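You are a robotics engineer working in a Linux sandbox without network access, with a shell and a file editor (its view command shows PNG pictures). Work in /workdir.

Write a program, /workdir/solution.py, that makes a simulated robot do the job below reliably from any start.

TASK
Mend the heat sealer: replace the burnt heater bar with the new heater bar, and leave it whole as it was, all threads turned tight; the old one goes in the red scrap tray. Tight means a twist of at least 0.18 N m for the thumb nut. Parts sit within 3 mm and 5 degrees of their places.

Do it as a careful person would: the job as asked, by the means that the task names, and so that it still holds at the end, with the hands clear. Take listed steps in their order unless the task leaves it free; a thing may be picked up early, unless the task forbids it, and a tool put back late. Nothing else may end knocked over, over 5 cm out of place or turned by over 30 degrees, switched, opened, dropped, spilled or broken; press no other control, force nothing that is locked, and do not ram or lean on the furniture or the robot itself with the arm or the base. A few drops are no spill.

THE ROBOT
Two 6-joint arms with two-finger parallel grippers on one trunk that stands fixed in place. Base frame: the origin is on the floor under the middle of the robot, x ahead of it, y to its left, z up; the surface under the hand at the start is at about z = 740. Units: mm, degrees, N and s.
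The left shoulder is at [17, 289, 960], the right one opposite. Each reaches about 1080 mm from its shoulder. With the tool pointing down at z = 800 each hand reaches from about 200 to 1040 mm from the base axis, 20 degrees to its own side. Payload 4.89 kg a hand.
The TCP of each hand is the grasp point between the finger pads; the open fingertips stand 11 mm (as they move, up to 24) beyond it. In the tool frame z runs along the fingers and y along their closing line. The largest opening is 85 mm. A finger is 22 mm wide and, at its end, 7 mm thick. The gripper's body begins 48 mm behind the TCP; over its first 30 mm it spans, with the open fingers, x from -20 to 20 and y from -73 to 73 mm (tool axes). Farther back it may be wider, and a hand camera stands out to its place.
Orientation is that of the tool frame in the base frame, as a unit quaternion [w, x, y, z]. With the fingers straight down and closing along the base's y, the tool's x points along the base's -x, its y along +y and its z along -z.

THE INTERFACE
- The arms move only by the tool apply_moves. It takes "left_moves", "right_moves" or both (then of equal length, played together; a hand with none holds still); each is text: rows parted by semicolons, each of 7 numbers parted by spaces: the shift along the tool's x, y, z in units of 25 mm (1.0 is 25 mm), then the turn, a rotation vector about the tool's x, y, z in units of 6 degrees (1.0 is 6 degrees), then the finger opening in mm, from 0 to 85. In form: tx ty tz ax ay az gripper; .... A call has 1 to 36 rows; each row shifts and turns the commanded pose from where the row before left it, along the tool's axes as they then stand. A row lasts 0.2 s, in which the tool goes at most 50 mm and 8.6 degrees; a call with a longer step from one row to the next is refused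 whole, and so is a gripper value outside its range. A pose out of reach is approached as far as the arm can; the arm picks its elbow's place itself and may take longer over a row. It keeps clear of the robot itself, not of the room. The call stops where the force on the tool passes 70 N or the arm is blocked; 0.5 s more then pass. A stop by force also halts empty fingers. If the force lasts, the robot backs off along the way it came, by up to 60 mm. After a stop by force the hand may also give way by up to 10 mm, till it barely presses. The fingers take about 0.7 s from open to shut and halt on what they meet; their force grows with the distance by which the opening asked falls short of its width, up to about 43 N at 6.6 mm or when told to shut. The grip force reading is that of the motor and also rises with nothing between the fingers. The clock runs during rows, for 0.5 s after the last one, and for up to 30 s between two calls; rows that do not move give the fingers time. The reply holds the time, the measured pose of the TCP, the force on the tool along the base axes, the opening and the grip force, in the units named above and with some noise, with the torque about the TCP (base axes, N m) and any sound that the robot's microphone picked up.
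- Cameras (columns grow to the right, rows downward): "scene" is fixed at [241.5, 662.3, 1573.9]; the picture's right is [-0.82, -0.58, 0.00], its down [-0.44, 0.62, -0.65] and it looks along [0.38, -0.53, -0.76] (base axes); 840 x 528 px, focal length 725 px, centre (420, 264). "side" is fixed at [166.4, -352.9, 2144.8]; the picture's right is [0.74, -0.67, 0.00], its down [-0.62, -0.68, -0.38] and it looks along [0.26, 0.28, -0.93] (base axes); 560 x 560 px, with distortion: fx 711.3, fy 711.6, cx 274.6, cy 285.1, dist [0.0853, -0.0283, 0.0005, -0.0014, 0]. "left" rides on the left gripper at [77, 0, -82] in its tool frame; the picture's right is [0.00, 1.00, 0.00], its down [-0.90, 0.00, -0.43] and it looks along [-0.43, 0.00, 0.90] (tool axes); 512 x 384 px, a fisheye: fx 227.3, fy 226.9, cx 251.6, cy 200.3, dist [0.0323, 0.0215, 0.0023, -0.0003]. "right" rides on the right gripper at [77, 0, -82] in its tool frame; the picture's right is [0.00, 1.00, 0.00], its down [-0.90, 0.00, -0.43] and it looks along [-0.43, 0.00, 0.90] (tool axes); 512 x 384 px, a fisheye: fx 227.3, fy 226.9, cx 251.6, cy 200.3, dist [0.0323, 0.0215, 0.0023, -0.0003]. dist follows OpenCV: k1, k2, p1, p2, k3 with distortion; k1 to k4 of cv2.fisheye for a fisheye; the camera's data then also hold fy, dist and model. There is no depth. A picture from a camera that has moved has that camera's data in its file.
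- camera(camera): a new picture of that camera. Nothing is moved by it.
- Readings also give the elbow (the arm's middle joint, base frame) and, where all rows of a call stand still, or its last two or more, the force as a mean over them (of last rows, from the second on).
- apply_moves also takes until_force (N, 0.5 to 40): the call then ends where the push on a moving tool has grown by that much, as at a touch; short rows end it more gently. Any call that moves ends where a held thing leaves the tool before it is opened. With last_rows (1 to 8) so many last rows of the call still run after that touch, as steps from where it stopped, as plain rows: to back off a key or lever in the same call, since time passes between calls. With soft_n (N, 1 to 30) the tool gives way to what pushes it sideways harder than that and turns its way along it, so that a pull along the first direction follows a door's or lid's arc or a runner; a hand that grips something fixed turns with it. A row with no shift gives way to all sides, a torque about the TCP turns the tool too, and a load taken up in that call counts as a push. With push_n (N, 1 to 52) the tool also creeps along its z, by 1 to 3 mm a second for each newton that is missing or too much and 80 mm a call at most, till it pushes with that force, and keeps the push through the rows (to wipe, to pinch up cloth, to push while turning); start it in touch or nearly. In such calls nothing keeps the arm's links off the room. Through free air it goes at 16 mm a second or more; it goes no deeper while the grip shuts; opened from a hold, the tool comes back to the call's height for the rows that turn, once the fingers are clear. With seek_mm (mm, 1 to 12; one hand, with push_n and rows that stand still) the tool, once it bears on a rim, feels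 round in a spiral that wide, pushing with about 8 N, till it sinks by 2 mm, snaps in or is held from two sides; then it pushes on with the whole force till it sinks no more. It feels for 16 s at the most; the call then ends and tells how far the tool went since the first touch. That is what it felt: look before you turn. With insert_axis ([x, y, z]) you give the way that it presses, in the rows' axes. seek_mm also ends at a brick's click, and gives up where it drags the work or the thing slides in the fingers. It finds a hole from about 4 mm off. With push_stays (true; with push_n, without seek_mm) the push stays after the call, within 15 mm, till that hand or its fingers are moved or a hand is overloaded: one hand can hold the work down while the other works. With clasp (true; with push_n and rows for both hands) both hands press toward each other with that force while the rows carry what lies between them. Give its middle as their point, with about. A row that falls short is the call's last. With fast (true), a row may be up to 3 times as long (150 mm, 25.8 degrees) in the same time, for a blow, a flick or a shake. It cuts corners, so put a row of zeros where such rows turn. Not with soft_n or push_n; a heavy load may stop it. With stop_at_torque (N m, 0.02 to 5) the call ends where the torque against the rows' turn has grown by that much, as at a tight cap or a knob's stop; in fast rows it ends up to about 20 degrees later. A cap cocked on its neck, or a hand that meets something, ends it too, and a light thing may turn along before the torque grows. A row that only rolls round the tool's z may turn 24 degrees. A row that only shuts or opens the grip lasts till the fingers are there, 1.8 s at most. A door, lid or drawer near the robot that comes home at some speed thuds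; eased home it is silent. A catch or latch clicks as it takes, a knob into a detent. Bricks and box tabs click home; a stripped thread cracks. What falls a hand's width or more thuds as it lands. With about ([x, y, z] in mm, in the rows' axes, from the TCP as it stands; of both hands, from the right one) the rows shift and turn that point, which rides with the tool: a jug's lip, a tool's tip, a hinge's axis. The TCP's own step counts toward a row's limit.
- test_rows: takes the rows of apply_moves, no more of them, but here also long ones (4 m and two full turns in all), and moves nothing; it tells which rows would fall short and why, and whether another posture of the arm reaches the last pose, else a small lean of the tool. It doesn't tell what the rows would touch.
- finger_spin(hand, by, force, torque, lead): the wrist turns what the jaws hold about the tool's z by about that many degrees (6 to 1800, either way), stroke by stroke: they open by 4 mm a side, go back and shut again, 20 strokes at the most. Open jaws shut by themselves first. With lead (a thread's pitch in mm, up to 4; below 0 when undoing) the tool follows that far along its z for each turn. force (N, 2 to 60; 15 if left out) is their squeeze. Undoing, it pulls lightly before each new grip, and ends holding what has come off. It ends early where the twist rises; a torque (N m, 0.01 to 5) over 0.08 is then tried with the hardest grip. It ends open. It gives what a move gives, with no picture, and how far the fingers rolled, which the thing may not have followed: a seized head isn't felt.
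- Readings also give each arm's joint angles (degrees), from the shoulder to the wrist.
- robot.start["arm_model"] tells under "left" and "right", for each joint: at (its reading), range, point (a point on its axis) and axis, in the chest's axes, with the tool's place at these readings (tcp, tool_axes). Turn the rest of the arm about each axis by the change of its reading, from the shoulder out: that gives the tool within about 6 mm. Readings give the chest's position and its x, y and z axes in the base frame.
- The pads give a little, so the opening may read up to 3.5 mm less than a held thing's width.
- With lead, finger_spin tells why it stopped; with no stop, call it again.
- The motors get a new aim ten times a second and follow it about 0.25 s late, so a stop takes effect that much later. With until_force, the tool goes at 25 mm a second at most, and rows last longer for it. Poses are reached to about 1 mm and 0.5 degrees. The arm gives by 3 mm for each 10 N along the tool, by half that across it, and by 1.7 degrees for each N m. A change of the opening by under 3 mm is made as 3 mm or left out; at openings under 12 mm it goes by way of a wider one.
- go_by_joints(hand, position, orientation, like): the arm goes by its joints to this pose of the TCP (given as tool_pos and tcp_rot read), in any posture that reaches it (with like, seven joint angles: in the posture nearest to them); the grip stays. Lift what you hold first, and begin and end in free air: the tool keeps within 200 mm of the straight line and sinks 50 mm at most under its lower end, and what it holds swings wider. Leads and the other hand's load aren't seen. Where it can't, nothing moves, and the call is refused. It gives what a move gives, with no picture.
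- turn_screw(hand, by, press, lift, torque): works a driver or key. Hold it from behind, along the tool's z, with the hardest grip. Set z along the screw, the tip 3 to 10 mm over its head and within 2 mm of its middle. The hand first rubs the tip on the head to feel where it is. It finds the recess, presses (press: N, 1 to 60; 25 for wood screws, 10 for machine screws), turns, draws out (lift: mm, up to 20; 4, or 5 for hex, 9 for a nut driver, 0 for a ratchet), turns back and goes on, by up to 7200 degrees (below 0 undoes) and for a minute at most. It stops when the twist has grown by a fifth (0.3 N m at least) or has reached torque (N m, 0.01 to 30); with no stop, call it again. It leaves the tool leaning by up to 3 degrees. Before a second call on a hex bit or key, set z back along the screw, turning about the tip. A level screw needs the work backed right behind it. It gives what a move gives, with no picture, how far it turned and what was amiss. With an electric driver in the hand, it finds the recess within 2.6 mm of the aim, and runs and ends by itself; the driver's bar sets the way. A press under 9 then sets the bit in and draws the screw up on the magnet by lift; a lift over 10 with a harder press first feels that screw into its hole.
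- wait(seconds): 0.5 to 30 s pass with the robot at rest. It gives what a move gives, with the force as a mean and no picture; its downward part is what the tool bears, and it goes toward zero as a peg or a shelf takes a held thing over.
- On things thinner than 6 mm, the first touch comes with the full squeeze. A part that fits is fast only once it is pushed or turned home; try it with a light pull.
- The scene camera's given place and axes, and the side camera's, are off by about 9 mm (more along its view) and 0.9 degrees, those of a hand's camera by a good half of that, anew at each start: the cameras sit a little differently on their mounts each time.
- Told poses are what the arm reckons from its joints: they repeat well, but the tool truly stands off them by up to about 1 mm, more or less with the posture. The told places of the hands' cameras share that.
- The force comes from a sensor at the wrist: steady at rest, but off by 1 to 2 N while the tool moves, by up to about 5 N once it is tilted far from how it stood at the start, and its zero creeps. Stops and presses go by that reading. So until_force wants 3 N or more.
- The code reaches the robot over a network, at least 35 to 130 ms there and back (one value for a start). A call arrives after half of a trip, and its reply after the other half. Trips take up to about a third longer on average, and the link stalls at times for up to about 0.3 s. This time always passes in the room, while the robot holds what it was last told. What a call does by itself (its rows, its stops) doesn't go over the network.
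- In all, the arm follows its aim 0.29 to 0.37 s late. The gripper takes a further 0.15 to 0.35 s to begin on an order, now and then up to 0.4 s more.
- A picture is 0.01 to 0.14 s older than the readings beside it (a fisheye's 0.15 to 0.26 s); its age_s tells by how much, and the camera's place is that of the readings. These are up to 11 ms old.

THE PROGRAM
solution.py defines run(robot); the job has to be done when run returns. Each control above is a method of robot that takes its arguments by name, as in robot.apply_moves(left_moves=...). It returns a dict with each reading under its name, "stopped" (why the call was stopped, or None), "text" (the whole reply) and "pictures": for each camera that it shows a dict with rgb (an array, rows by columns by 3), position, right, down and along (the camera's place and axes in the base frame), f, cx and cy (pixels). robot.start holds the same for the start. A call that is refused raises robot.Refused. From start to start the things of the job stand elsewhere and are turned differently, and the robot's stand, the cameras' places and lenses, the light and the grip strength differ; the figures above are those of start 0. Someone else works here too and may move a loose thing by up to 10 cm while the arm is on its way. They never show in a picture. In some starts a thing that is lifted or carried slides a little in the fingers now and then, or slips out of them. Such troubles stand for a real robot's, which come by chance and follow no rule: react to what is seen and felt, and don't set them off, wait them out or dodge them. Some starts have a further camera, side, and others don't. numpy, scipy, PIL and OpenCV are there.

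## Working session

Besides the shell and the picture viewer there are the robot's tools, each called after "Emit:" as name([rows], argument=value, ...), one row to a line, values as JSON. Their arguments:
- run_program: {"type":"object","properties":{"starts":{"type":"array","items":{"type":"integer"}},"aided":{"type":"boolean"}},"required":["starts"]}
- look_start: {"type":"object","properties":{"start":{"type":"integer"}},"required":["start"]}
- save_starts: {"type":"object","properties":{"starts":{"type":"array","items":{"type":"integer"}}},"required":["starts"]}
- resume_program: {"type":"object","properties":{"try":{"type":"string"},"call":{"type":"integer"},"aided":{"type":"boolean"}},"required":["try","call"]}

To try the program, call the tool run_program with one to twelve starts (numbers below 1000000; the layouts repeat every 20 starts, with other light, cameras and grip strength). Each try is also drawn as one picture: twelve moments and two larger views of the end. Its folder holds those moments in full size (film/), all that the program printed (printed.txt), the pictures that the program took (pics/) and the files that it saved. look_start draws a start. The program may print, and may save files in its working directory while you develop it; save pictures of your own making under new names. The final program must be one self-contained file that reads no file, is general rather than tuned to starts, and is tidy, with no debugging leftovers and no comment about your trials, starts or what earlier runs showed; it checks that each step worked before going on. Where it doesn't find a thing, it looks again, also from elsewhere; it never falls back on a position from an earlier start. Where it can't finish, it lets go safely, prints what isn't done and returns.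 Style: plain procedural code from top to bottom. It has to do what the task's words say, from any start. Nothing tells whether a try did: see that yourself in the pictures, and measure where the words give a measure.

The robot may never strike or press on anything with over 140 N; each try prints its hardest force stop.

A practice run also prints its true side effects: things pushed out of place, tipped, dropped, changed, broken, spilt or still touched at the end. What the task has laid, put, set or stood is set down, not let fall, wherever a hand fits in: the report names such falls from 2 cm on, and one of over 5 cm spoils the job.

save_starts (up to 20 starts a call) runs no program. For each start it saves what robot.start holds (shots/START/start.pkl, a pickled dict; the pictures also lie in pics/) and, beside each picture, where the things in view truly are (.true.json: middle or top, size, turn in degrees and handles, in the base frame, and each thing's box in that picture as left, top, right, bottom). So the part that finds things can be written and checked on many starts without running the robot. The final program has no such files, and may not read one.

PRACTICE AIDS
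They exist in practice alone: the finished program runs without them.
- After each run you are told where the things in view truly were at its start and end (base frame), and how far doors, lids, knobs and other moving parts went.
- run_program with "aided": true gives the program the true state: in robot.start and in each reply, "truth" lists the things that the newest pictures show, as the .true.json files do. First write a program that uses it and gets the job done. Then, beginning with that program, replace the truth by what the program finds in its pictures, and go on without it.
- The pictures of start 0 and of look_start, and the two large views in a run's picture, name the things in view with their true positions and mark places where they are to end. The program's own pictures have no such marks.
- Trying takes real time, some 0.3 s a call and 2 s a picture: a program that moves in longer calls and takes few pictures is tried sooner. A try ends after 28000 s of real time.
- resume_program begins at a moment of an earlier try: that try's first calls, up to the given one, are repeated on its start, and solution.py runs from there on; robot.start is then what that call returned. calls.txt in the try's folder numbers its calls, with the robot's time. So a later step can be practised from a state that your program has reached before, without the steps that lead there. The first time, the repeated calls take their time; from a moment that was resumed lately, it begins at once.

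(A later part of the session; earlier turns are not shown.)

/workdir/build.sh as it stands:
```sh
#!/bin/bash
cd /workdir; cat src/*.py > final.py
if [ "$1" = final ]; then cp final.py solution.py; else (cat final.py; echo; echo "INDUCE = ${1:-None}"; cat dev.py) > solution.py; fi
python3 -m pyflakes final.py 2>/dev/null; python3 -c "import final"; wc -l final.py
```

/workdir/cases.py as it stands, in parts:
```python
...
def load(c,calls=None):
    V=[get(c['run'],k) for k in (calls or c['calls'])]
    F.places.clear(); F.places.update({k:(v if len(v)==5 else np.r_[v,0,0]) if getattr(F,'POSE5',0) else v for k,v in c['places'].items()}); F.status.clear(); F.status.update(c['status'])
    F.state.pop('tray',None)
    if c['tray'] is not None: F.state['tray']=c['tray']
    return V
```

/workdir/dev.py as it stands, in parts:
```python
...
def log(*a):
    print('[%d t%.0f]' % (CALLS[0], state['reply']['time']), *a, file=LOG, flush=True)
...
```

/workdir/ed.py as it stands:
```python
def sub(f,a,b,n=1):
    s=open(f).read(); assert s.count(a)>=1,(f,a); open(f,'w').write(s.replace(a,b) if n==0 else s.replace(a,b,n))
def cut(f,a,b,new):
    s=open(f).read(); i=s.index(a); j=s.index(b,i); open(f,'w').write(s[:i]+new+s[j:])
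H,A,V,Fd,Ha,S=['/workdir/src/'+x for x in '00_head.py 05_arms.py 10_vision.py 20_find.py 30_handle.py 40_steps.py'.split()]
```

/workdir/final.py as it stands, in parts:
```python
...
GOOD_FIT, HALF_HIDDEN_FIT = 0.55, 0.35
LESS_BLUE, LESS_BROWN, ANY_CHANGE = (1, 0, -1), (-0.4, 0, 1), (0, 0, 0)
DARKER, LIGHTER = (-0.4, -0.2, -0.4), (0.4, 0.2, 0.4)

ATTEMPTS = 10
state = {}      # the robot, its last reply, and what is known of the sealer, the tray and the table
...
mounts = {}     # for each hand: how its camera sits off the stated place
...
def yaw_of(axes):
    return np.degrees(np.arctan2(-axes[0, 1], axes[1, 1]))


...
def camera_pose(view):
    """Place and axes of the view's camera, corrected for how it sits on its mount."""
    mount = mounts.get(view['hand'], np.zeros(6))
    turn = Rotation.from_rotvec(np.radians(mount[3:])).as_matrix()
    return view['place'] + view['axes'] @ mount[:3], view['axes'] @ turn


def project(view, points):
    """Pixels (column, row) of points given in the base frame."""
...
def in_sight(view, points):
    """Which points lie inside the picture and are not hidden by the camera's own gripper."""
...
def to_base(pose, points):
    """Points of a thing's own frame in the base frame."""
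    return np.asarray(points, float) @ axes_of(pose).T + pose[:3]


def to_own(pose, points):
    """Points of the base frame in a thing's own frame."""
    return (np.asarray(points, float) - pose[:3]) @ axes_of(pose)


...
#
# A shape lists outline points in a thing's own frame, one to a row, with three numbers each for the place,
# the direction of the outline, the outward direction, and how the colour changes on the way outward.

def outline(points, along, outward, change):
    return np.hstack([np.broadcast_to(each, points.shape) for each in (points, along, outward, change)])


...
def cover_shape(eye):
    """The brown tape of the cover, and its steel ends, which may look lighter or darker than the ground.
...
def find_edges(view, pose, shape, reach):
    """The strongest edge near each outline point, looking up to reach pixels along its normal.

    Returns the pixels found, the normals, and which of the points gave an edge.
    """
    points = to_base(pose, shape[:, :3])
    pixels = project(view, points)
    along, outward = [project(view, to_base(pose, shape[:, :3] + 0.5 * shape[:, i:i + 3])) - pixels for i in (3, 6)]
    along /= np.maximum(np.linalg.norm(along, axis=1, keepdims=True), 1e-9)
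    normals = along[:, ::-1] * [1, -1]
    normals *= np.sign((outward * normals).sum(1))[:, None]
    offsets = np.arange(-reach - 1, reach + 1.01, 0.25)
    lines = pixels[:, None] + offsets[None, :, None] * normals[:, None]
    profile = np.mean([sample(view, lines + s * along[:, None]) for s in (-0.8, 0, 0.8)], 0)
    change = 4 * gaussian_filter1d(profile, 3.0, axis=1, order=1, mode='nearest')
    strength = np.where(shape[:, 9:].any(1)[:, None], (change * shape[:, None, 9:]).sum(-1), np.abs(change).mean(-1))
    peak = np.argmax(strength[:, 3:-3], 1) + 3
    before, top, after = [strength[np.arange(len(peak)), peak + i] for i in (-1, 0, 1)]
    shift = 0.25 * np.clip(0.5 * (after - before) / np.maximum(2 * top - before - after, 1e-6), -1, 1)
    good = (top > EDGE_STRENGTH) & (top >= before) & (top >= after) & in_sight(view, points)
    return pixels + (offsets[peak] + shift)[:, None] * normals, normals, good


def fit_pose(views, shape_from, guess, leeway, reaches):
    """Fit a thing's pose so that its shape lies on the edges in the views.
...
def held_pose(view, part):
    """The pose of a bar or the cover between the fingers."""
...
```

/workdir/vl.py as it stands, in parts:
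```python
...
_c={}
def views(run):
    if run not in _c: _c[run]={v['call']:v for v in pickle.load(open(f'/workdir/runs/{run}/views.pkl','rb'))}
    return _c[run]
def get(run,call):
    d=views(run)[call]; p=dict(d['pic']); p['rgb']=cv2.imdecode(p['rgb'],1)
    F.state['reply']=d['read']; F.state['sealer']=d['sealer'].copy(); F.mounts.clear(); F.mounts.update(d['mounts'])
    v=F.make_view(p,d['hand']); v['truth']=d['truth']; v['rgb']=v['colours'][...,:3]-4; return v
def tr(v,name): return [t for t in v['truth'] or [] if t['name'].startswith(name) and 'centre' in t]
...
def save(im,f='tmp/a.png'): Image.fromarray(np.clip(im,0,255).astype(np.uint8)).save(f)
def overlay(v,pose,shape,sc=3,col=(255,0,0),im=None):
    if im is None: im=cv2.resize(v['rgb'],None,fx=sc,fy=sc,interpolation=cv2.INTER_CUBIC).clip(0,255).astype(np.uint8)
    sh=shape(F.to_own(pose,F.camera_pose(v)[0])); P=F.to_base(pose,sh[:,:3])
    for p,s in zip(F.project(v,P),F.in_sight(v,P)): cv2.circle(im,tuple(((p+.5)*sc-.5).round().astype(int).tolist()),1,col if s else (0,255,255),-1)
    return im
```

Emit:
run_program(starts=[3,4,11,15,0,5,12,14], aided=true)

```text
start 3: the program ran to its end; ended at 864 s after 413 calls; force stops 0; side effects: repair sealer was pushed out of place; picture: runs/022_start3/film.png
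truly, at the start (base frame, mm): new heater bar middle [375.0, -281.0, 746.0], turned 180.0 degrees; jaw cover middle [430.0, -100.0, 803.0], turned -90.0 degrees; thumb nut middle [345.0, -100.0, 818.0], turned -90.0 degrees; thumb nut middle [515.0, -100.0, 818.0], turned -90.0 degrees; red scrap tray top [440.0, 160.0, 744.0], turned -90.0 degrees; heat sealer arm middle [676.0, -100.0, 986.0], turned to 120.0 degrees (shut 0.0, open 120.0); leaflet middle [728.0, 181.0, 873.0], turned -99.0 degrees; red scrap tray middle [440.0, 160.0, 755.0], turned -90.0 degrees; returned heat sealer middle [458.0, -100.0, 801.0], turned -90.0 degrees
truly, at the end (base frame, mm): new heater bar middle [375.0, -281.0, 746.0], turned 180.0 degrees; jaw cover middle [437.0, -185.0, 752.0], turned -90.0 degrees; thumb nut middle [397.0, 0.0, 804.0], turned -106.0 degrees; thumb nut middle [556.0, -48.0, 804.0], turned -108.0 degrees; burnt heater bar middle [465.0, -48.0, 802.0], turned -108.0 degrees; red scrap tray top [440.0, 160.0, 744.0], turned -90.0 degrees
truly, parts that move: heat sealer arm turns from 0 (shut) to 120 (open) degrees: 120 at the start, 120 to 120 on the way, 120 at the end
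drop cover call 186
Setback: the cover slipped out of the fingers.
Setback: the fingers did not close on the cover.
Setback: the fingers did not close on the cover.
Setback: the fingers did not close on the cover.
Setback: the fingers met something on their way to the cover.
Setback: the fingers met something on their way to the cover.
Setback: the fingers met something on their way to the cover.
Setback: the fingers met something on their way to the cover.
Setback: the fingers met something on their way to the cover.
Setback: the right hand was stopped: stopped in row 21 (right hand): the arm was blocked (forearm on something outside); the commanded pose is now the measured one.
Not finished: 10 attempts failed. The parts are left so: {'near nut': 'laid aside', 'far nut': 'laid aside', 'cover': 'loose', 'burnt bar': 'fitted', 'new bar': 'loose'}.
time 864.4 calls 413

start 4: the program ran to its end; ended at 1233 s after 604 calls; force stops 0; side effects: none; picture: runs/022_start4/film.png
truly, at the start (base frame, mm): new heater bar middle [522.0, -211.0, 746.0], turned -118.0 degrees; jaw cover middle [530.0, -50.0, 803.0], turned -90.0 degrees; thumb nut middle [445.0, -50.0, 818.0], turned -90.0 degrees; thumb nut middle [615.0, -50.0, 818.0], turned -90.0 degrees; red scrap tray top [540.0, 210.0, 744.0], turned -90.0 degrees; heat sealer arm middle [776.0, -50.0, 986.0], turned to 120.0 degrees (shut 0.0, open 120.0); red scrap tray middle [540.0, 210.0, 755.0], turned -90.0 degrees; returned heat sealer middle [557.0, -50.0, 801.0], turned -90.0 degrees; leaflet middle [877.0, 316.0, 873.0], turned -104.0 degrees
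truly, at the end (base frame, mm): new heater bar middle [529.0, -50.0, 802.0], turned -90.0 degrees; jaw cover middle [529.0, -51.0, 803.0], turned -90.0 degrees; thumb nut middle [444.0, -51.0, 818.0], turned -159.0 degrees; thumb nut middle [614.0, -50.0, 818.0], turned 154.0 degrees; burnt heater bar middle [541.0, 212.0, 750.0], turned -90.0 degrees; red scrap tray top [540.0, 210.0, 744.0], turned -90.0 degrees
truly, parts that move: heat sealer arm turns from 0 (shut) to 120 (open) degrees: 120 at the start, 120 to 120 on the way, 120 at the end
drop cover call 186
Setback: the cover slipped out of the fingers.
Setback: the cover slipped out of the fingers.
drop cover call 234
Setback: the cover slipped out of the fingers.
drop burnt call 294
Setback: the burnt bar slipped out of the fingers.
The sealer is mended.
time 1233.3 calls 604

start 11: the program ran to its end; ended at 1895 s after 921 calls; force stops 0; side effects: none; picture: runs/022_start11/film.png
truly, at the start (base frame, mm): new heater bar middle [473.0, -235.0, 746.0], turned -167.0 degrees; jaw cover middle [530.0, 0.0, 803.0], turned -90.0 degrees; thumb nut middle [445.0, 0.0, 818.0], turned -90.0 degrees; thumb nut middle [615.0, 0.0, 818.0], turned -90.0 degrees; burnt heater bar middle [530.0, 0.0, 802.0], turned -90.0 degrees; red scrap tray top [540.0, 260.0, 744.0], turned -90.0 degrees; leaflet middle [866.0, 252.0, 873.0], turned -89.0 degrees; heat sealer arm middle [776.0, 0.0, 986.0], turned to 120.0 degrees (shut 0.0, open 120.0); red scrap tray middle [540.0, 260.0, 755.0], turned -90.0 degrees; returned heat sealer middle [558.0, 0.0, 801.0], turned -90.0 degrees
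truly, at the end (base frame, mm): new heater bar middle [530.0, 0.0, 802.0], turned -90.0 degrees; jaw cover middle [530.0, -1.0, 803.0], turned -90.0 degrees; thumb nut middle [445.0, 0.0, 818.0], turned 30.0 degrees; thumb nut middle [615.0, 0.0, 818.0], turned 15.0 degrees; burnt heater bar middle [543.0, 260.0, 750.0], turned -90.0 degrees; red scrap tray top [540.0, 260.0, 744.0], turned -90.0 degrees
truly, parts that move: heat sealer arm turns from 0 (shut) to 120 (open) degrees: 120 at the start, 120 to 120 on the way, 120 at the end
drop cover call 196
Setback: the cover slipped out of the fingers.
drop cover call 213
Setback: the cover slipped out of the fingers.
drop new b call 298
Setback: the right hand was stopped: induced drop.
Setback: the new bar slipped out of the fingers.
Setback: the fingers met something on their way to the new bar.
drop new b call 358
Setback: the right hand was stopped: induced drop.
Setback: the new bar slipped out of the fingers.
Setback: the cover has slid too far in the fingers.
Setback: the cover does not sit well in the fingers.
Setback: the cover has slid too far in the fingers.
Setback: the cover has slid too far in the fingers.
Setback: the cover has slid too far in the fingers.
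Setback: the cover has slid too far in the fingers.
Setback: the cover slipped out of the fingers.
Setback: the cover slipped out of the fingers.
The sealer is mended.
time 1895.0 calls 921

start 15: the program ran to its end; ended at 2463 s after 1133 calls; force stops 0; side effects: none; picture: runs/022_start15/film.png
truly, at the start (base frame, mm): new heater bar middle [417.0, -154.0, 746.0], turned 174.0 degrees; jaw cover middle [580.0, -100.0, 803.0], turned -90.0 degrees; thumb nut middle [495.0, -100.0, 818.0], turned -90.0 degrees; thumb nut middle [665.0, -100.0, 818.0], turned -90.0 degrees; red scrap tray top [590.0, 160.0, 744.0], turned -90.0 degrees; heat sealer arm middle [826.0, -100.0, 986.0], turned to 120.0 degrees (shut 0.0, open 120.0); red scrap tray middle [590.0, 160.0, 755.0], turned -90.0 degrees; returned heat sealer middle [607.0, -100.0, 801.0], turned -90.0 degrees
truly, at the end (base frame, mm): new heater bar middle [579.0, -101.0, 802.0], turned 90.0 degrees; jaw cover middle [580.0, -101.0, 803.0], turned -90.0 degrees; thumb nut middle [494.0, -101.0, 818.0], turned -151.0 degrees; thumb nut middle [664.0, -101.0, 818.0], turned -155.0 degrees; burnt heater bar middle [595.0, 165.0, 750.0], turned -90.0 degrees; red scrap tray top [590.0, 160.0, 744.0], turned -90.0 degrees
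truly, parts that move: heat sealer arm turns from 0 (shut) to 120 (open) degrees: 120 at the start, 120 to 120 on the way, 120 at the end
drop cover call 186
Setback: the cover slipped out of the fingers.
drop new b call 341
Setback: the new bar slipped out of the fingers.
drop cover call 394
Setback: the cover slipped out of the fingers.
Setback: the cover does not go onto the studs.
Setback: the cover has slid too far in the fingers.
Setback: the cover slipped out of the fingers.
Setback: the cover has slid too far in the fingers.
Setback: the cover has slid too far in the fingers.
Setback: the cover has slid too far in the fingers.
The sealer is mended.
time 2463.3 calls 1133

start 0: the program ran to its end; ended at 2299 s after 1022 calls; force stops 0; side effects: none; picture: runs/022_start0/film.png
truly, at the start (base frame, mm): new heater bar middle [484.0, -267.0, 746.0], turned 135.0 degrees; jaw cover middle [530.0, -100.0, 803.0], turned -90.0 degrees; thumb nut middle [445.0, -100.0, 818.0], turned -90.0 degrees; thumb nut middle [615.0, -100.0, 818.0], turned -90.0 degrees; red scrap tray top [540.0, 160.0, 744.0], turned -90.0 degrees; heat sealer arm middle [776.0, -100.0, 986.0], turned to 120.0 degrees (shut 0.0, open 120.0); red scrap tray middle [540.0, 160.0, 755.0], turned -90.0 degrees; returned heat sealer middle [558.0, -100.0, 801.0], turned -90.0 degrees; leaflet middle [881.0, 263.0, 873.0], turned -87.0 degrees
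truly, at the end (base frame, mm): new heater bar middle [530.0, -100.0, 802.0], turned 90.0 degrees; jaw cover middle [530.0, -101.0, 803.0], turned -90.0 degrees; thumb nut middle [445.0, -100.0, 818.0], turned -174.0 degrees; thumb nut middle [615.0, -100.0, 818.0], turned -100.0 degrees; burnt heater bar middle [546.0, 161.0, 750.0], turned 90.0 degrees; red scrap tray top [540.0, 160.0, 744.0], turned -90.0 degrees
truly, parts that move: heat sealer arm turns from 0 (shut) to 120 (open) degrees: 120 at the start, 120 to 120 on the way, 120 at the end
drop cover call 191
Setback: the cover slipped out of the fingers.
Setback: the cover slipped out of the fingers.
Setback: the fingers met something on their way to the cover.
drop cover call 282
Setback: the cover slipped out of the fingers.
Setback: the cover slipped out of the fingers.
drop burnt call 434
Setback: the burnt bar slipped out of the fingers.
drop burnt call 464
Setback: the burnt bar slipped out of the fingers.
drop new b call 543
Setback: the new bar slipped out of the fingers.
drop new b call 573
Setback: the new bar slipped out of the fingers.
Setback: the new bar slipped out of the fingers.
The sealer is mended.
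time 2299.0 calls 1022

start 5: the program ran to its end; ended at 851 s after 391 calls; force stops 0; side effects: none; picture: runs/022_start5/film.png
truly, at the start (base frame, mm): new heater bar middle [517.0, -137.0, 746.0], turned -56.0 degrees; jaw cover middle [530.0, 0.0, 803.0], turned -90.0 degrees; thumb nut middle [445.0, 0.0, 818.0], turned -90.0 degrees; thumb nut middle [615.0, 0.0, 818.0], turned -90.0 degrees; red scrap tray top [540.0, 260.0, 744.0], turned -90.0 degrees; leaflet middle [883.0, 229.0, 873.0], turned -87.0 degrees; returned heat sealer middle [558.0, 0.0, 801.0], turned -90.0 degrees; heat sealer arm middle [776.0, 0.0, 986.0], turned to 120.0 degrees (shut 0.0, open 120.0); red scrap tray middle [540.0, 260.0, 755.0], turned -90.0 degrees
truly, at the end (base frame, mm): new heater bar middle [517.0, -137.0, 746.0], turned -56.0 degrees; jaw cover middle [534.0, 396.0, 751.0], turned -90.0 degrees; thumb nut middle [444.0, 29.0, 804.0], turned 90.0 degrees; thumb nut middle [615.0, 30.0, 804.0], turned -90.0 degrees; burnt heater bar middle [530.0, 0.0, 802.0], turned -90.0 degrees; red scrap tray top [540.0, 260.0, 744.0], turned -90.0 degrees
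truly, parts that move: heat sealer arm turns from 0 (shut) to 120 (open) degrees: 120 at the start, 120 to 120 on the way, 120 at the end
drop cover call 191
Setback: the cover slipped out of the fingers.
Setback: the cover slipped out of the fingers.
drop cover call 308
Setback: the cover slipped out of the fingers.
Setback: the right hand does not reach its place.
Setback: there is no free place on the table.
Setback: there is no free place on the table.
Setback: there is no free place on the table.
Setback: there is no free place on the table.
Setback: there is no free place on the table.
Setback: there is no free place on the table.
Not finished: 10 attempts failed. The parts are left so: {'near nut': 'laid aside', 'far nut': 'laid aside', 'cover': 'loose', 'burnt bar': 'fitted', 'new bar': 'loose'}.
time 850.7 calls 391

start 12: the program ran to its end; ended at 1542 s after 841 calls; force stops 0; side effects: none; picture: runs/022_start12/film.png
truly, at the start (base frame, mm): new heater bar middle [668.0, 41.0, 746.0], turned 104.0 degrees; jaw cover middle [580.0, -50.0, 803.0], turned -90.0 degrees; thumb nut middle [495.0, -50.0, 818.0], turned -90.0 degrees; thumb nut middle [665.0, -50.0, 818.0], turned -90.0 degrees; red scrap tray top [590.0, 210.0, 744.0], turned -90.0 degrees; red scrap tray middle [590.0, 210.0, 755.0], turned -90.0 degrees; heat sealer arm middle [826.0, -50.0, 986.0], turned to 120.0 degrees (shut 0.0, open 120.0); leaflet middle [843.0, 380.0, 873.0], turned -92.0 degrees; returned heat sealer middle [607.0, -50.0, 801.0], turned -90.0 degrees
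truly, at the end (base frame, mm): new heater bar middle [668.0, 39.0, 746.0], turned 106.0 degrees; jaw cover middle [580.0, -178.0, 747.0], turned -90.0 degrees; thumb nut middle [494.0, -20.0, 804.0], turned -79.0 degrees; thumb nut middle [666.0, -20.0, 804.0], turned 89.0 degrees; burnt heater bar middle [583.0, 16.0, 758.0], turned 91.0 degrees; red scrap tray top [590.0, 210.0, 744.0], turned -90.0 degrees
truly, parts that move: heat sealer arm turns from 0 (shut) to 120 (open) degrees: 120 at the start, 120 to 120 on the way, 120 at the end
Setback: the burnt bar slipped out of the fingers.
Setback: the fingers did not close on the burnt bar.
Setback: the burnt bar was not found.
Setback: the fingers did not close on the burnt bar.
Setback: the burnt bar was not found.
Setback: the fingers did not close on the burnt bar.
Setback: the burnt bar was not found.
Setback: the fingers did not close on the burnt bar.
Setback: the burnt bar was not found.
Setback: the fingers did not close on the burnt bar.
Not finished: 10 attempts failed. The parts are left so: {'near nut': 'laid aside', 'far nut': 'laid aside', 'cover': 'laid aside', 'burnt bar': 'fallen', 'new bar': 'loose'}.
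time 1542.2 calls 841

start 14: the program ran to its end; ended at 1300 s after 629 calls; force stops 0; side effects: none; picture: runs/022_start14/film.png
truly, at the start (base frame, mm): new heater bar middle [537.0, -112.0, 746.0], turned -83.0 degrees; jaw cover middle [430.0, 0.0, 803.0], turned -90.0 degrees; thumb nut middle [345.0, 0.0, 818.0], turned -90.0 degrees; thumb nut middle [515.0, 0.0, 818.0], turned -90.0 degrees; red scrap tray top [440.0, 260.0, 744.0], turned -90.0 degrees; heat sealer arm middle [676.0, 0.0, 986.0], turned to 120.0 degrees (shut 0.0, open 120.0); leaflet middle [765.0, 317.0, 873.0], turned -90.0 degrees; returned heat sealer middle [458.0, 0.0, 801.0], turned -90.0 degrees; red scrap tray middle [440.0, 260.0, 755.0], turned -90.0 degrees
truly, at the end (base frame, mm): new heater bar middle [429.0, 0.0, 802.0], turned -90.0 degrees; jaw cover middle [429.0, 0.0, 803.0], turned -90.0 degrees; thumb nut middle [344.0, -1.0, 818.0], turned -150.0 degrees; thumb nut middle [514.0, 0.0, 818.0], turned -154.0 degrees; burnt heater bar middle [443.0, 261.0, 750.0], turned -90.0 degrees; red scrap tray top [440.0, 260.0, 744.0], turned -90.0 degrees; red scrap tray middle [440.0, 260.0, 755.0], turned -90.0 degrees
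truly, parts that move: heat sealer arm turns from 0 (shut) to 120 (open) degrees: 120 at the start, 120 to 120 on the way, 120 at the end
drop cover call 186
Setback: the cover slipped out of the fingers.
drop cover call 203
Setback: the cover slipped out of the fingers.
drop burnt call 267
Setback: the burnt bar slipped out of the fingers.
drop burnt call 287
Setback: the burnt bar slipped out of the fingers.
drop new b call 351
Setback: the new bar slipped out of the fingers.
drop new b call 378
Setback: the new bar slipped out of the fingers.
The sealer is mended.
time 1300.1 calls 629
```

```bash
cd /workdir; ./lg.sh 022_start3 184 330 | cut -c1-165 | head -60; grep -n "leant\|blocked" runs/022_start3/log.txt | cut -c1-230 | head
```

```text
[184] r n10 {uf: 12} [430.1, -100.2, 852.8] yaw-0.3 F [-0.1, 0.3, -0.8] w 22.9
[184] >> lay_aside (right)
[186] INDUCED DROP cover
[186] >> take_off (right, cover)
[189] cam bur[430, -100, 802]y-90.0 t0 jaw[437, -187, 752]y-89.0 t35
[192] is_seated (right, cover) -> False
[192] >> survey (right, cover, [ 450.2 -164.0 753.7 0.2 0. ])
[202] spot_part -> (None, False)
[205] spot_part -> ([ 435.2 -189.0 765.7 0. 0. ], False)
[212] r n10 {uf: 6} [435.4, -189.1, 777.8] yaw-0.1 F [0.2, 0.6, 0.5] w 32.0
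[214] >> take_off (right, cover)
[217] cam bur[429, -95, 802]y-92.0 t0 jaw[437, -185, 752]y-90.0 t35 thu[345, -63, 804]y-91.0 t0 thu[515, -69, 804]y-92.0 t0
[222] is_seated (right, cover) -> False
[222] >> survey (right, cover, [ 431.4 -183.9 765.7 -1.7 0. ])
[232] spot_part -> ([ 374.4 -305.9 753.7 -90. 0. ], False)
[234] spot_part -> (None, False)
[237] spot_part -> ([423.3 -89.6 821.7 -6. 0. ], False)
[244] r n10 {uf: 6} [423.6, -89.7, 834.8] yaw-6.0 F [0.4, 0.6, 1] w 32.4
[246] >> take_off (right, cover)
[252] is_seated (right, cover) -> False
[252] >> survey (right, cover, [423.2 -89.5 821.7 -5.9 0. ])
[262] spot_part -> ([ 376.2 -272.5 765.7 -90. 0. ], False)
[269] r n10 {uf: 6} [376.7, -272.3, 778.5] yaw-89.7 F [0.3, 0.3, 0.9] w 32.0
[271] >> take_off (right, cover)
[277] is_seated (right, cover) -> False
[277] >> survey (right, cover, [ 376.3 -272.4 765.7 -90. 0. ])
[287] spot_part -> (None, False)
[287] >> survey (right, cover, [ 423.9 -274.8 1015.7 ])
[297] spot_part -> (None, False)
[300] spot_part -> (None, False)
[303] spot_part -> (None, False)
[303] >> survey (right, cover, [ 449.4 -95.5 1015.7 ])
[313] spot_part -> (None, False)
[316] spot_part -> (None, False)
[316] >> survey (right, cover, [ 454.7 74.3 1015.7 ])
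[326] spot_part -> ([627.3 91.0 777.7 78. 0. ], False)
[328] spot_part -> ([628.8 88.6 777.7 78. 0. ], False)
500:[335 t673] r n15 {'until_force': 6} [628.2, 89.3, 816.8] e [-0.4  0.7 42.6] yaw77.9 F [0.1, 0.2, 0.6] T [-0.04, 0.02, 0.01] w 32.0 stopped in row 3 (right hand): the force on the tool changed by as muc ['the right forearm lean
501:[336 t675] r n4  [629.1, 88.0, 847.4] e [ 0.7 -1.3  0.6] yaw77.9 F [0.8, 0.0, 0.0] T [-0.01, 0.13, 0.03] w 32.0  ['the right forearm leant on something, up to 7 N']
527:[349 t707] r n21  [635.1, 60.2, 825.4] e [-1.2  1.5  2.9] yaw81.0 F [-1.0, 0.7, 2.1] T [-0.1, 0.03, 0.04] w 32.4  ['the right forearm leant on something, up to 21 N']
528:[350 t708] r n3  [635.4, 59.1, 819.6] e [-0.9  0.4  1.1] yaw81.1 F [-2.0, 0.9, 5.0] T [-0.11, -0.04, 0.02] w 32.8  ['the right forearm leant on something, up to 20 N']
529:[351 t709] r n15 {'until_force': 6} [635.8, 59.4, 814.6] e [-0.   0.5 40.4] yaw81.1 F [0.8, 0.5, 0.9] T [-0.08, 0.12, 0.03] w 32.8 stopped in row 4 (right hand): the force on the tool changed by as muc ['the right forearm lean
530:[352 t711] r n4  [636.1, 56.7, 844.6] e [ 0.3 -2.7  0. ] yaw81.1 F [0.6, 0.1, 0.1] T [-0.03, 0.1, 0.0] w 32.8  ['the right forearm leant on something, up to 16 N']
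557:[366 t744] r n3  [657.1, 110.0, 818.2] e [ 0.5 -0.2 -0.3] yaw81.1 F [-0.7, 1.3, 2.7] T [-0.02, 0.08, 0.06] w 32.0  ['the right forearm leant on something, up to 4 N']
558:[367 t745] r n15 {'until_force': 6} [657.2, 109.8, 816.4] e [ 0.4 -0.3 42.2] yaw81.0 F [-0.5, 1.0, 1.1] T [-0.09, 0.11, 0.04] w 32.0 stopped in row 3 (right hand): the force on the tool changed by as muc ['the right forearm le
559:[368 t746] r n3  [657.8, 110.1, 847.1] e [0.6 0.2 0.7] yaw81.0 F [-0.1, 0.2, 0.6] T [-0.03, 0.01, 0.01] w 32.4  ['the right forearm leant on something, up to 6 N']
568:[373 t763] r n29  [653.0, 79.8, 856.9] e [ 1.1 -0.7  1.2] yaw-99.3 F [0.9, 0.3, 0.9] T [-0.04, 0.12, 0.02] w 45.2  ['the right forearm leant on something, up to 9 N']
```

```bash
cd /workdir; ./lg.sh 022_start11 420 760 | grep -v "uf:" | cut -c1-150 | head -50
```

```text
[425] >> seat_strip (right, cover)
[427] cam jaw[521, 0, 843]y-90.0 t0
[427] held_pose (view, cover) -> [520.2 0.2 866.4 0.3 -9.1]
[427] >> lay_aside (right)
[432] >> fit_strip (right, cover)
[435] cam jaw[530, -129, 747]y-90.0 t0
[438] spot_part -> ([ 529.9 -129.5 754.3 -0.1 0. ], True)
[444] >> seat_strip (right, cover)
[446] cam jaw[522, -1, 844]y-90.0 t1
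[446] >> lay_aside (right)
[451] >> fit_strip (right, cover)
[454] cam jaw[528, -205, 747]y-90.0 t0
[457] spot_part -> ([ 528.3 -204.8 754.3 -0.3 0. ], True)
[463] >> seat_strip (right, cover)
[465] cam jaw[522, 0, 842]y-90.0 t0
[465] held_pose (view, cover) -> [516.7 0.0 853.8 -0.3 0.6]
[469] >> rub (right, [535.6 -0.7 817.9], [[-1. -0. 0]
[472] rub -> None
[473] >> rub (right, [535.6 -0.7 817.9], [[-1. -0. 0]
[476] rub -> None
[477] >> rub (right, [535.6 -0.7 817.9], [[-1. -0. 0]
[480] rub -> None
[484] cam jaw[522, -1, 843]y-90.0 t1
[484] held_pose (view, cover) -> [521.1 -0.3 866.5 -0.0 -8.5]
[484] >> lay_aside (right)
[489] >> fit_strip (right, cover)
[495] spot_part -> ([ 529.9 -129.6 754.3 -0.1 0. ], True)
[501] >> seat_strip (right, cover)
[503] cam jaw[521, 0, 842]y-90.0 t0
[503] held_pose (view, cover) -> [520.7 -0.0 863.9 0.3 -8.6]
[503] >> lay_aside (right)
[508] >> fit_strip (right, cover)
[511] cam jaw[528, -205, 747]y-91.0 t0
[514] spot_part -> ([ 527.7 -205.3 754.3 -0.7 0. ], True)
[520] >> seat_strip (right, cover)
[522] cam jaw[522, -1, 843]y-90.0 t0
[522] held_pose (view, cover) -> [516.4 -0.7 854.4 0.1 0.5]
[526] >> rub (right, [535.6 -0.9 818.8], [[-1. 0. 0]
[529] rub -> None
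[530] >> rub (right, [535.6 -0.9 818.8], [[-1. 0. 0]
[533] rub -> None
[534] >> rub (right, [535.6 -0.9 818.8], [[-1. 0. 0]
[537] rub -> None
[541] held_pose (view, cover) -> [521.4 0.3 865.3 0.2 -8.9]
[541] >> lay_aside (right)
[546] >> fit_strip (right, cover)
[552] spot_part -> ([ 530.6 -128.9 754.3 -0.1 0. ], True)
[558] >> seat_strip (right, cover)
[560] held_pose (view, cover) -> [521.3 -0.1 865.7 0.1 -9.2]
[560] >> lay_aside (right)
```

```bash
cd /workdir; cat > t27.py <<'E'
from vl import *
ims=[]
for run,c in (('022_start11',427),('022_start11',465),('022_start4',0)):
    if not c: c=[int(l[1:].split()[0]) for l in open(f'runs/{run}/log.txt') if 'held_pose (view, cover' in l][0]
    v=get(run,c); print(run,c,F.mounts['right'],v['tool_place'],tr(v,'jaw')[0]['centre'])
    nom=np.r_[v['tool_place']+[0,0,-12.5],F.yaw_of(v['tool_axes']),0]
    for d in ([0,0,0,0,0],[-6,0,0,0,0],[0,0,8,0,-8]):
        p,sh=F.fit_pose([v],F.cover_shape,nom+d,[4,2,4,1,4],(9,4,2,2))
        shp=F.cover_shape(F.to_own(p,F.camera_pose(v)[0])); f,n,g=F.find_edges(v,p,shp,2); gap=((F.project(v,F.to_base(p,shp[:,:3]))-f)*n).sum(1)
        hit=g&(np.abs(gap)<1); tape=shp[:,9]!=0; cross=np.abs(shp[:,4])>.7; seen=F.in_sight(v,F.to_base(p,shp[:,:3]))
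        print('  ',p-nom,round(sh,2),[ '%d/%d'%((hit&m).sum(),(m&seen).sum()) for m in (tape&cross,tape&~cross,~tape&cross,~tape&~cross)])
    im=overlay(v,nom,F.cover_shape,sc=3,col=(0,255,0)); im=overlay(v,F.held_pose(v,'cover'),F.cover_shape,sc=3,im=im)
    ims.append(im[100:1050,520:1000])
save(np.hstack(ims))
E
python3 t27.py
```

```text
022_start11 427 [ 3.17 -3.04  0.05  0.28 -0.18  0.75] [521.6  -0.2 862.9] [521.0, 0.0, 843.0]
   [0.09 0.03 0.86 0.35 1.04] 0.56 ['24/24', '12/40', '30/32', '34/40']
   [-4.86  0.21  4.47  0.18  1.55] 0.56 ['12/24', '23/40', '23/32', '25/40']
   [-1.29  0.4  15.89  0.62 -9.05] 0.62 ['12/14', '21/39', '12/16', '17/20']
022_start11 465 [ 3.17 -3.04  0.05  0.28 -0.18  0.75] [522.2   0.1 861.4] [522.0, 0.0, 842.0]
   [ 0.27 -0.43  1.15 -0.14  0.35] 0.53 ['24/24', '8/36', '29/32', '36/40']
   [-5.49 -0.08  4.95 -0.26  0.69] 0.58 ['12/24', '25/40', '21/32', '25/40']
   [-0.01  0.77  6.92  0.66 -3.6 ] 0.48 ['17/24', '22/36', '13/24', '17/39']
022_start4 389 [-3.54 -2.4   4.53  0.5  -0.15 -0.19] [521.7 -49.5 861.8] [521.0, -50.0, 842.0]
   [-0.11  0.45 -0.58 -0.12  0.18] 0.82 ['22/24', '36/36', '24/32', '38/40']
   [-7.66  0.44  0.99 -0.15 -1.26] 0.45 ['0/24', '34/38', '25/32', '31/40']
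   [-1.13 -1.73 12.34 -1.55 -7.9 ] 0.54 ['12/24', '22/37', '16/16', '20/23']
```

View /workdir/tmp/a.png

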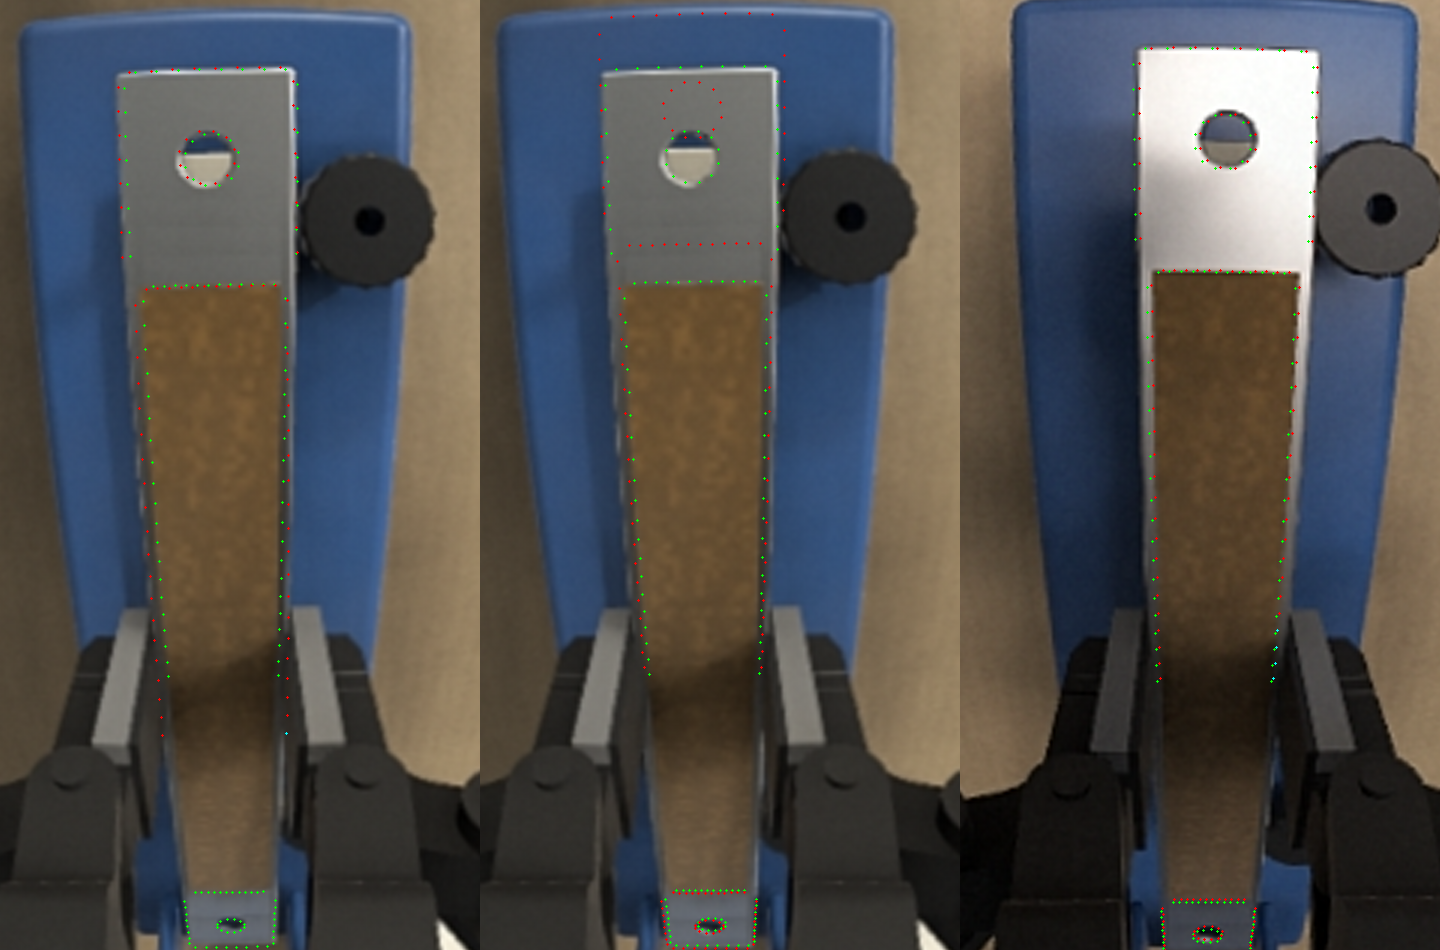

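```bash
cd /workdir; cp final.py final_old.py; cat > /tmp/e.py <<'E'
from ed import *
sub(H,'''LESS_BLUE, LESS_BROWN, ANY_CHANGE = (1, 0, -1), (-0.4, 0, 1), (0, 0, 0)
DARKER, LIGHTER = (-0.4, -0.2, -0.4), (0.4, 0.2, 0.4)
''','''
# Changes of colour across an edge, as weights of red, green, blue and the lesser of red and blue.
LESS_BLUE, LESS_BROWN, ANY_CHANGE = (1, 0, -1, 0), (-0.4, 0, 0, 1), (0, 0, 0, 0)
DARKER, LIGHTER = (-0.4, -0.2, -0.4, 0), (0.4, 0.2, 0.4, 0)
''')
sub(V,'''# A shape lists outline points in a thing's own frame, one to a row, with three numbers each for the place,
# the direction of the outline, the outward direction, and how the colour changes on the way outward.''','''# A shape lists outline points in a thing's own frame, one to a row: the place, the direction of the outline,
# the outward direction, and how the colour changes on the way outward.''')
sub(V,"np.broadcast_to(each, points.shape) for each in (points, along, outward, change)","np.broadcast_to(each, (len(points), np.shape(each)[-1])) for each in (points, along, outward, change)")
sub(V,'''    change = 4 * gaussian_filter1d(profile''','''    profile = np.dstack([profile, np.minimum(profile[..., 0], profile[..., 2])])
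    change = 4 * gaussian_filter1d(profile''')
sub(V,"np.abs(change).mean(-1))","np.abs(change[..., :3]).mean(-1))")
E
python3 /tmp/e.py; ./build.sh final; cat > t28.py <<'E'
from vl import *
import glob,re,os,vl,collections,sys
from multiprocessing import Pool
def collect(d):
    run=d[5:]; out=[]
    L=open(d+'/log.txt').read().split('\n'); V=views(run)
    for c in V:
        v=get(run,c); t=tr(v,'jaw')
        if not t or t[0]['tilt']>2: continue
        ce=np.array(t[0]['centre'],float); s=F.state['sealer']; tp=v['tool_place']
        if np.linalg.norm(ce[:2]-tp[:2])>25 or v['hand']!='right': continue
        yaw=(t[0]['yaw']+90-F.yaw_of(v['tool_axes'])+90)%180-90+F.yaw_of(v['tool_axes'])
        kind='held' if ce[2]>830 and v['opening']<25 else 'seat' if abs(ce[2]-803)<2 and np.linalg.norm(ce[:2]-s[:2])<3 and v['opening']>40 else 'table' if abs(ce[2]-747)<1.5 and v['opening']<50 else None
        if kind=='seat' and any(np.array(n['centre'])[2]>812 for n in tr(v,'thu')): continue
        if kind: out.append((kind,run,c,np.r_[ce[:2],ce[2]+7,yaw,0],{k:v[k] for k in v if k not in('rgb','truth','colours')},v['rgb'].astype(np.uint8),dict(F.mounts)))
    return out
if not os.path.exists('tmp/covers.pkl'):
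    D=[d for d in sorted(glob.glob('runs/01[0-9]_*')+glob.glob('runs/02*_*')) if os.path.exists(d+'/views.pkl') and d[5:8]>='013']
    R=[]
    for d in D:
        try: R+=collect(d)
        except Exception as e: print(d,e)
        vl._c.clear()
    pickle.dump(R,open('tmp/covers.pkl','wb'))
R=pickle.load(open('tmp/covers.pkl','rb'))
import final_old
def test(G,name,w):
    G.TAPE_SIZE=(136.4,w); S=collections.defaultdict(list)
    for kind,run,c,g,v,rgb,m in R:
        v=dict(v,colours=rgb.astype(np.float32)+4); G.mounts.clear(); G.mounts.update(m)
        lee={'held':[4,2,4,1,4],'seat':[3,3,4,1,2],'table':[5,5,0,3,0]}[kind]
        p,sh=G.fit_pose([v],G.cover_shape,g,lee,(9,4,2,2)); S[kind].append((sh,*(p-g)))
    for k in sorted(S):
        a=np.array(S[k]); print(name,w,k,len(a),np.percentile(a[:,0],[0,5,20,50]),'mean',a[:,1:].mean(0),'sd',a[:,1:].std(0))
if __name__=='__main__':
    test(final_old,'old',19.5)
    for w in (18.7,19,19.3): test(F,'new',w)
E
time python3 t28.py
```

```text
1519 final.py
old 19.5 held 85 [0.47 0.52 0.59 0.79] mean [ 0.26 -0.02  0.28  0.08  0.1 ] sd [0.55 0.65 0.44 0.3  0.68]
old 19.5 seat 56 [0.73 0.76 0.81 0.86] mean [0.04 0.04 1.83 0.14 1.06] sd [0.29 0.44 1.11 0.25 0.89]
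old 19.5 table 163 [0.61 0.72 0.88 0.92] mean [0.08 0.02 0.   0.23 0.  ] sd [0.58 0.6  0.   0.37 0.  ]
new 18.7 held 85 [0.56 0.61 0.75 0.83] mean [ 0.25 -0.03  0.49  0.08  0.39] sd [0.55 0.64 0.43 0.3  0.63]
new 18.7 seat 56 [0.61 0.75 0.83 0.87] mean [ 0.02 -0.02  1.93  0.12  1.25] sd [0.3  0.45 0.85 0.25 0.67]
new 18.7 table 163 [0.55 0.69 0.88 0.93] mean [ 0.08 -0.02  0.    0.22  0.  ] sd [0.58 0.61 0.   0.37 0.  ]
new 19 held 85 [0.56 0.58 0.75 0.82] mean [ 0.26 -0.04  0.32  0.08  0.29] sd [0.55 0.64 0.43 0.3  0.65]
new 19 seat 56 [0.76 0.8  0.85 0.88] mean [ 0.03 -0.02  1.64  0.13  1.07] sd [0.29 0.45 0.81 0.25 0.66]
new 19 table 163 [0.59 0.7  0.89 0.93] mean [ 0.07 -0.01  0.    0.22  0.  ] sd [0.58 0.6  0.   0.37 0.  ]
new 19.3 held 85 [0.57 0.62 0.75 0.82] mean [ 0.25 -0.02  0.17  0.08  0.19] sd [0.55 0.64 0.45 0.3  0.66]
new 19.3 seat 56 [0.76 0.81 0.85 0.88] mean [ 0.05 -0.02  1.33  0.13  0.87] sd [0.29 0.45 0.77 0.25 0.65]
new 19.3 table 163 [0.62 0.72 0.88 0.93] mean [0.07 0.   0.   0.22 0.  ] sd [0.58 0.6  0.   0.37 0.  ]
real	0m39.644s
user	0m38.178s
sys	0m1.552s
```

```bash
cd /workdir; cat > t31.py <<'E'
from t28 import *
F.TAPE_SIZE=(136.4,19.3); out=[]
for kind,run,c,g,v,rgb,m in R:
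    v=dict(v,colours=rgb.astype(np.float32)+4,rgb=rgb); F.mounts.clear(); F.mounts.update(m)
    lee={'held':[4,2,4,1,4],'seat':[3,3,4,1,2],'table':[5,5,0,3,0]}[kind]
    p,sh=F.fit_pose([v],F.cover_shape,g,lee,(9,4,2,2))
    if sh<0.72:
        shp=F.cover_shape(F.to_own(p,F.camera_pose(v)[0])); f,n,gd=F.find_edges(v,p,shp,2); gap=((F.project(v,F.to_base(p,shp[:,:3]))-f)*n).sum(1)
        hit=gd&(np.abs(gap)<1); tape=shp[:,9]!=0; cross=np.abs(shp[:,4])>.7; seen=F.in_sight(v,F.to_base(p,shp[:,:3]))
        print(kind,run,c,p-g,round(sh,2),[ '%d/%d'%((hit&m).sum(),(m&seen).sum()) for m in (tape&cross,tape&~cross,~tape&cross,~tape&~cross)],np.median(gap[tape&~cross]).round(1),(~gd&tape&~cross&seen).sum())
        if kind=='held' and run not in [o[0] for o in out]: out.append((run,overlay(v,p,F.cover_shape,sc=3)[100:1050,580:940]))
save(np.hstack([o[1] for o in out[:4]]))
E
python3 t31.py
```

```text
held 014_start7 242 [ 0.29  0.11 -0.67 -0.1   0.05] 0.71 ['24/24', '40/40', '22/32', '29/40'] 0.2 0
table 021_start11 333 [ 0.31 -0.76  0.   -0.1   0.  ] 0.67 ['24/24', '27/40', '20/32', '28/40'] -0.7 0
held 021_start11 341 [ 0.83 -0.47  0.57  0.46  1.14] 0.57 ['24/24', '11/36', '28/32', '35/40'] -1.4 0
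table 021_start15 678 [-0.76  0.36  0.    0.53  0.  ] 0.65 ['24/24', '34/40', '16/32', '31/40'] -0.4 0
held 022_start11 427 [ 0.68 -0.18  1.19  0.13  1.06] 0.68 ['24/24', '20/40', '30/32', '34/40'] -1.0 0
held 022_start11 446 [ 0.61 -0.25  0.83 -0.2   0.57] 0.62 ['24/24', '16/40', '26/32', '34/40'] -1.2 0
table 022_start11 457 [ 0.44  0.15  0.   -0.36  0.  ] 0.7 ['24/24', '31/40', '29/32', '25/40'] -0.7 0
held 022_start11 465 [ 0.46 -0.32  1.02 -0.25  0.4 ] 0.63 ['24/24', '14/36', '29/32', '36/40'] -1.3 0
held 022_start11 484 [ 0.32  0.15  0.71 -0.43  1.9 ] 0.62 ['24/24', '16/40', '30/32', '37/40'] -1.2 0
held 022_start11 503 [ 1.07 -0.72  0.8  -0.15  0.77] 0.59 ['24/24', '14/40', '28/32', '36/40'] -1.2 0
held 022_start11 522 [ 0.54 -0.1   0.54  0.16  0.44] 0.65 ['24/24', '18/40', '28/32', '34/40'] -1.1 0
held 022_start11 541 [ 0.8  -0.42  0.91 -0.18  1.23] 0.62 ['24/24', '16/40', '27/32', '38/40'] -1.4 0
held 022_start11 560 [ 0.77 -0.6   1.42 -0.15  0.73] 0.59 ['24/24', '15/40', '27/32', '33/40'] -1.3 0
held 022_start11 720 [ 0.63 -0.62  0.53 -0.23  0.26] 0.69 ['24/24', '21/40', '27/32', '34/40'] -1.0 0
table 022_start15 271 [-0.32 -0.06  0.   -0.24  0.  ] 0.62 ['24/24', '36/40', '16/32', '29/40'] -0.0 0
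table 022_start15 430 [ 0.34 -0.73  0.    0.09  0.  ] 0.69 ['24/24', '38/40', '19/32', '31/40'] -0.3 0
table 022_start15 523 [-0.04 -0.4   0.    0.65  0.  ] 0.69 ['24/24', '34/40', '18/32', '32/40'] -0.0 0
table 022_start15 690 [ 0.23 -0.48  0.    0.59  0.  ] 0.71 ['24/24', '38/40', '19/32', '32/40'] -0.1 0
held 022_start15 698 [ 0.31 -0.55 -0.42  0.09  0.57] 0.66 ['24/24', '19/36', '31/32', '32/40'] -0.2 2
table 022_start15 861 [-0.04 -0.43  0.    0.14  0.  ] 0.69 ['24/24', '25/40', '20/32', '30/40'] -0.4 0
```

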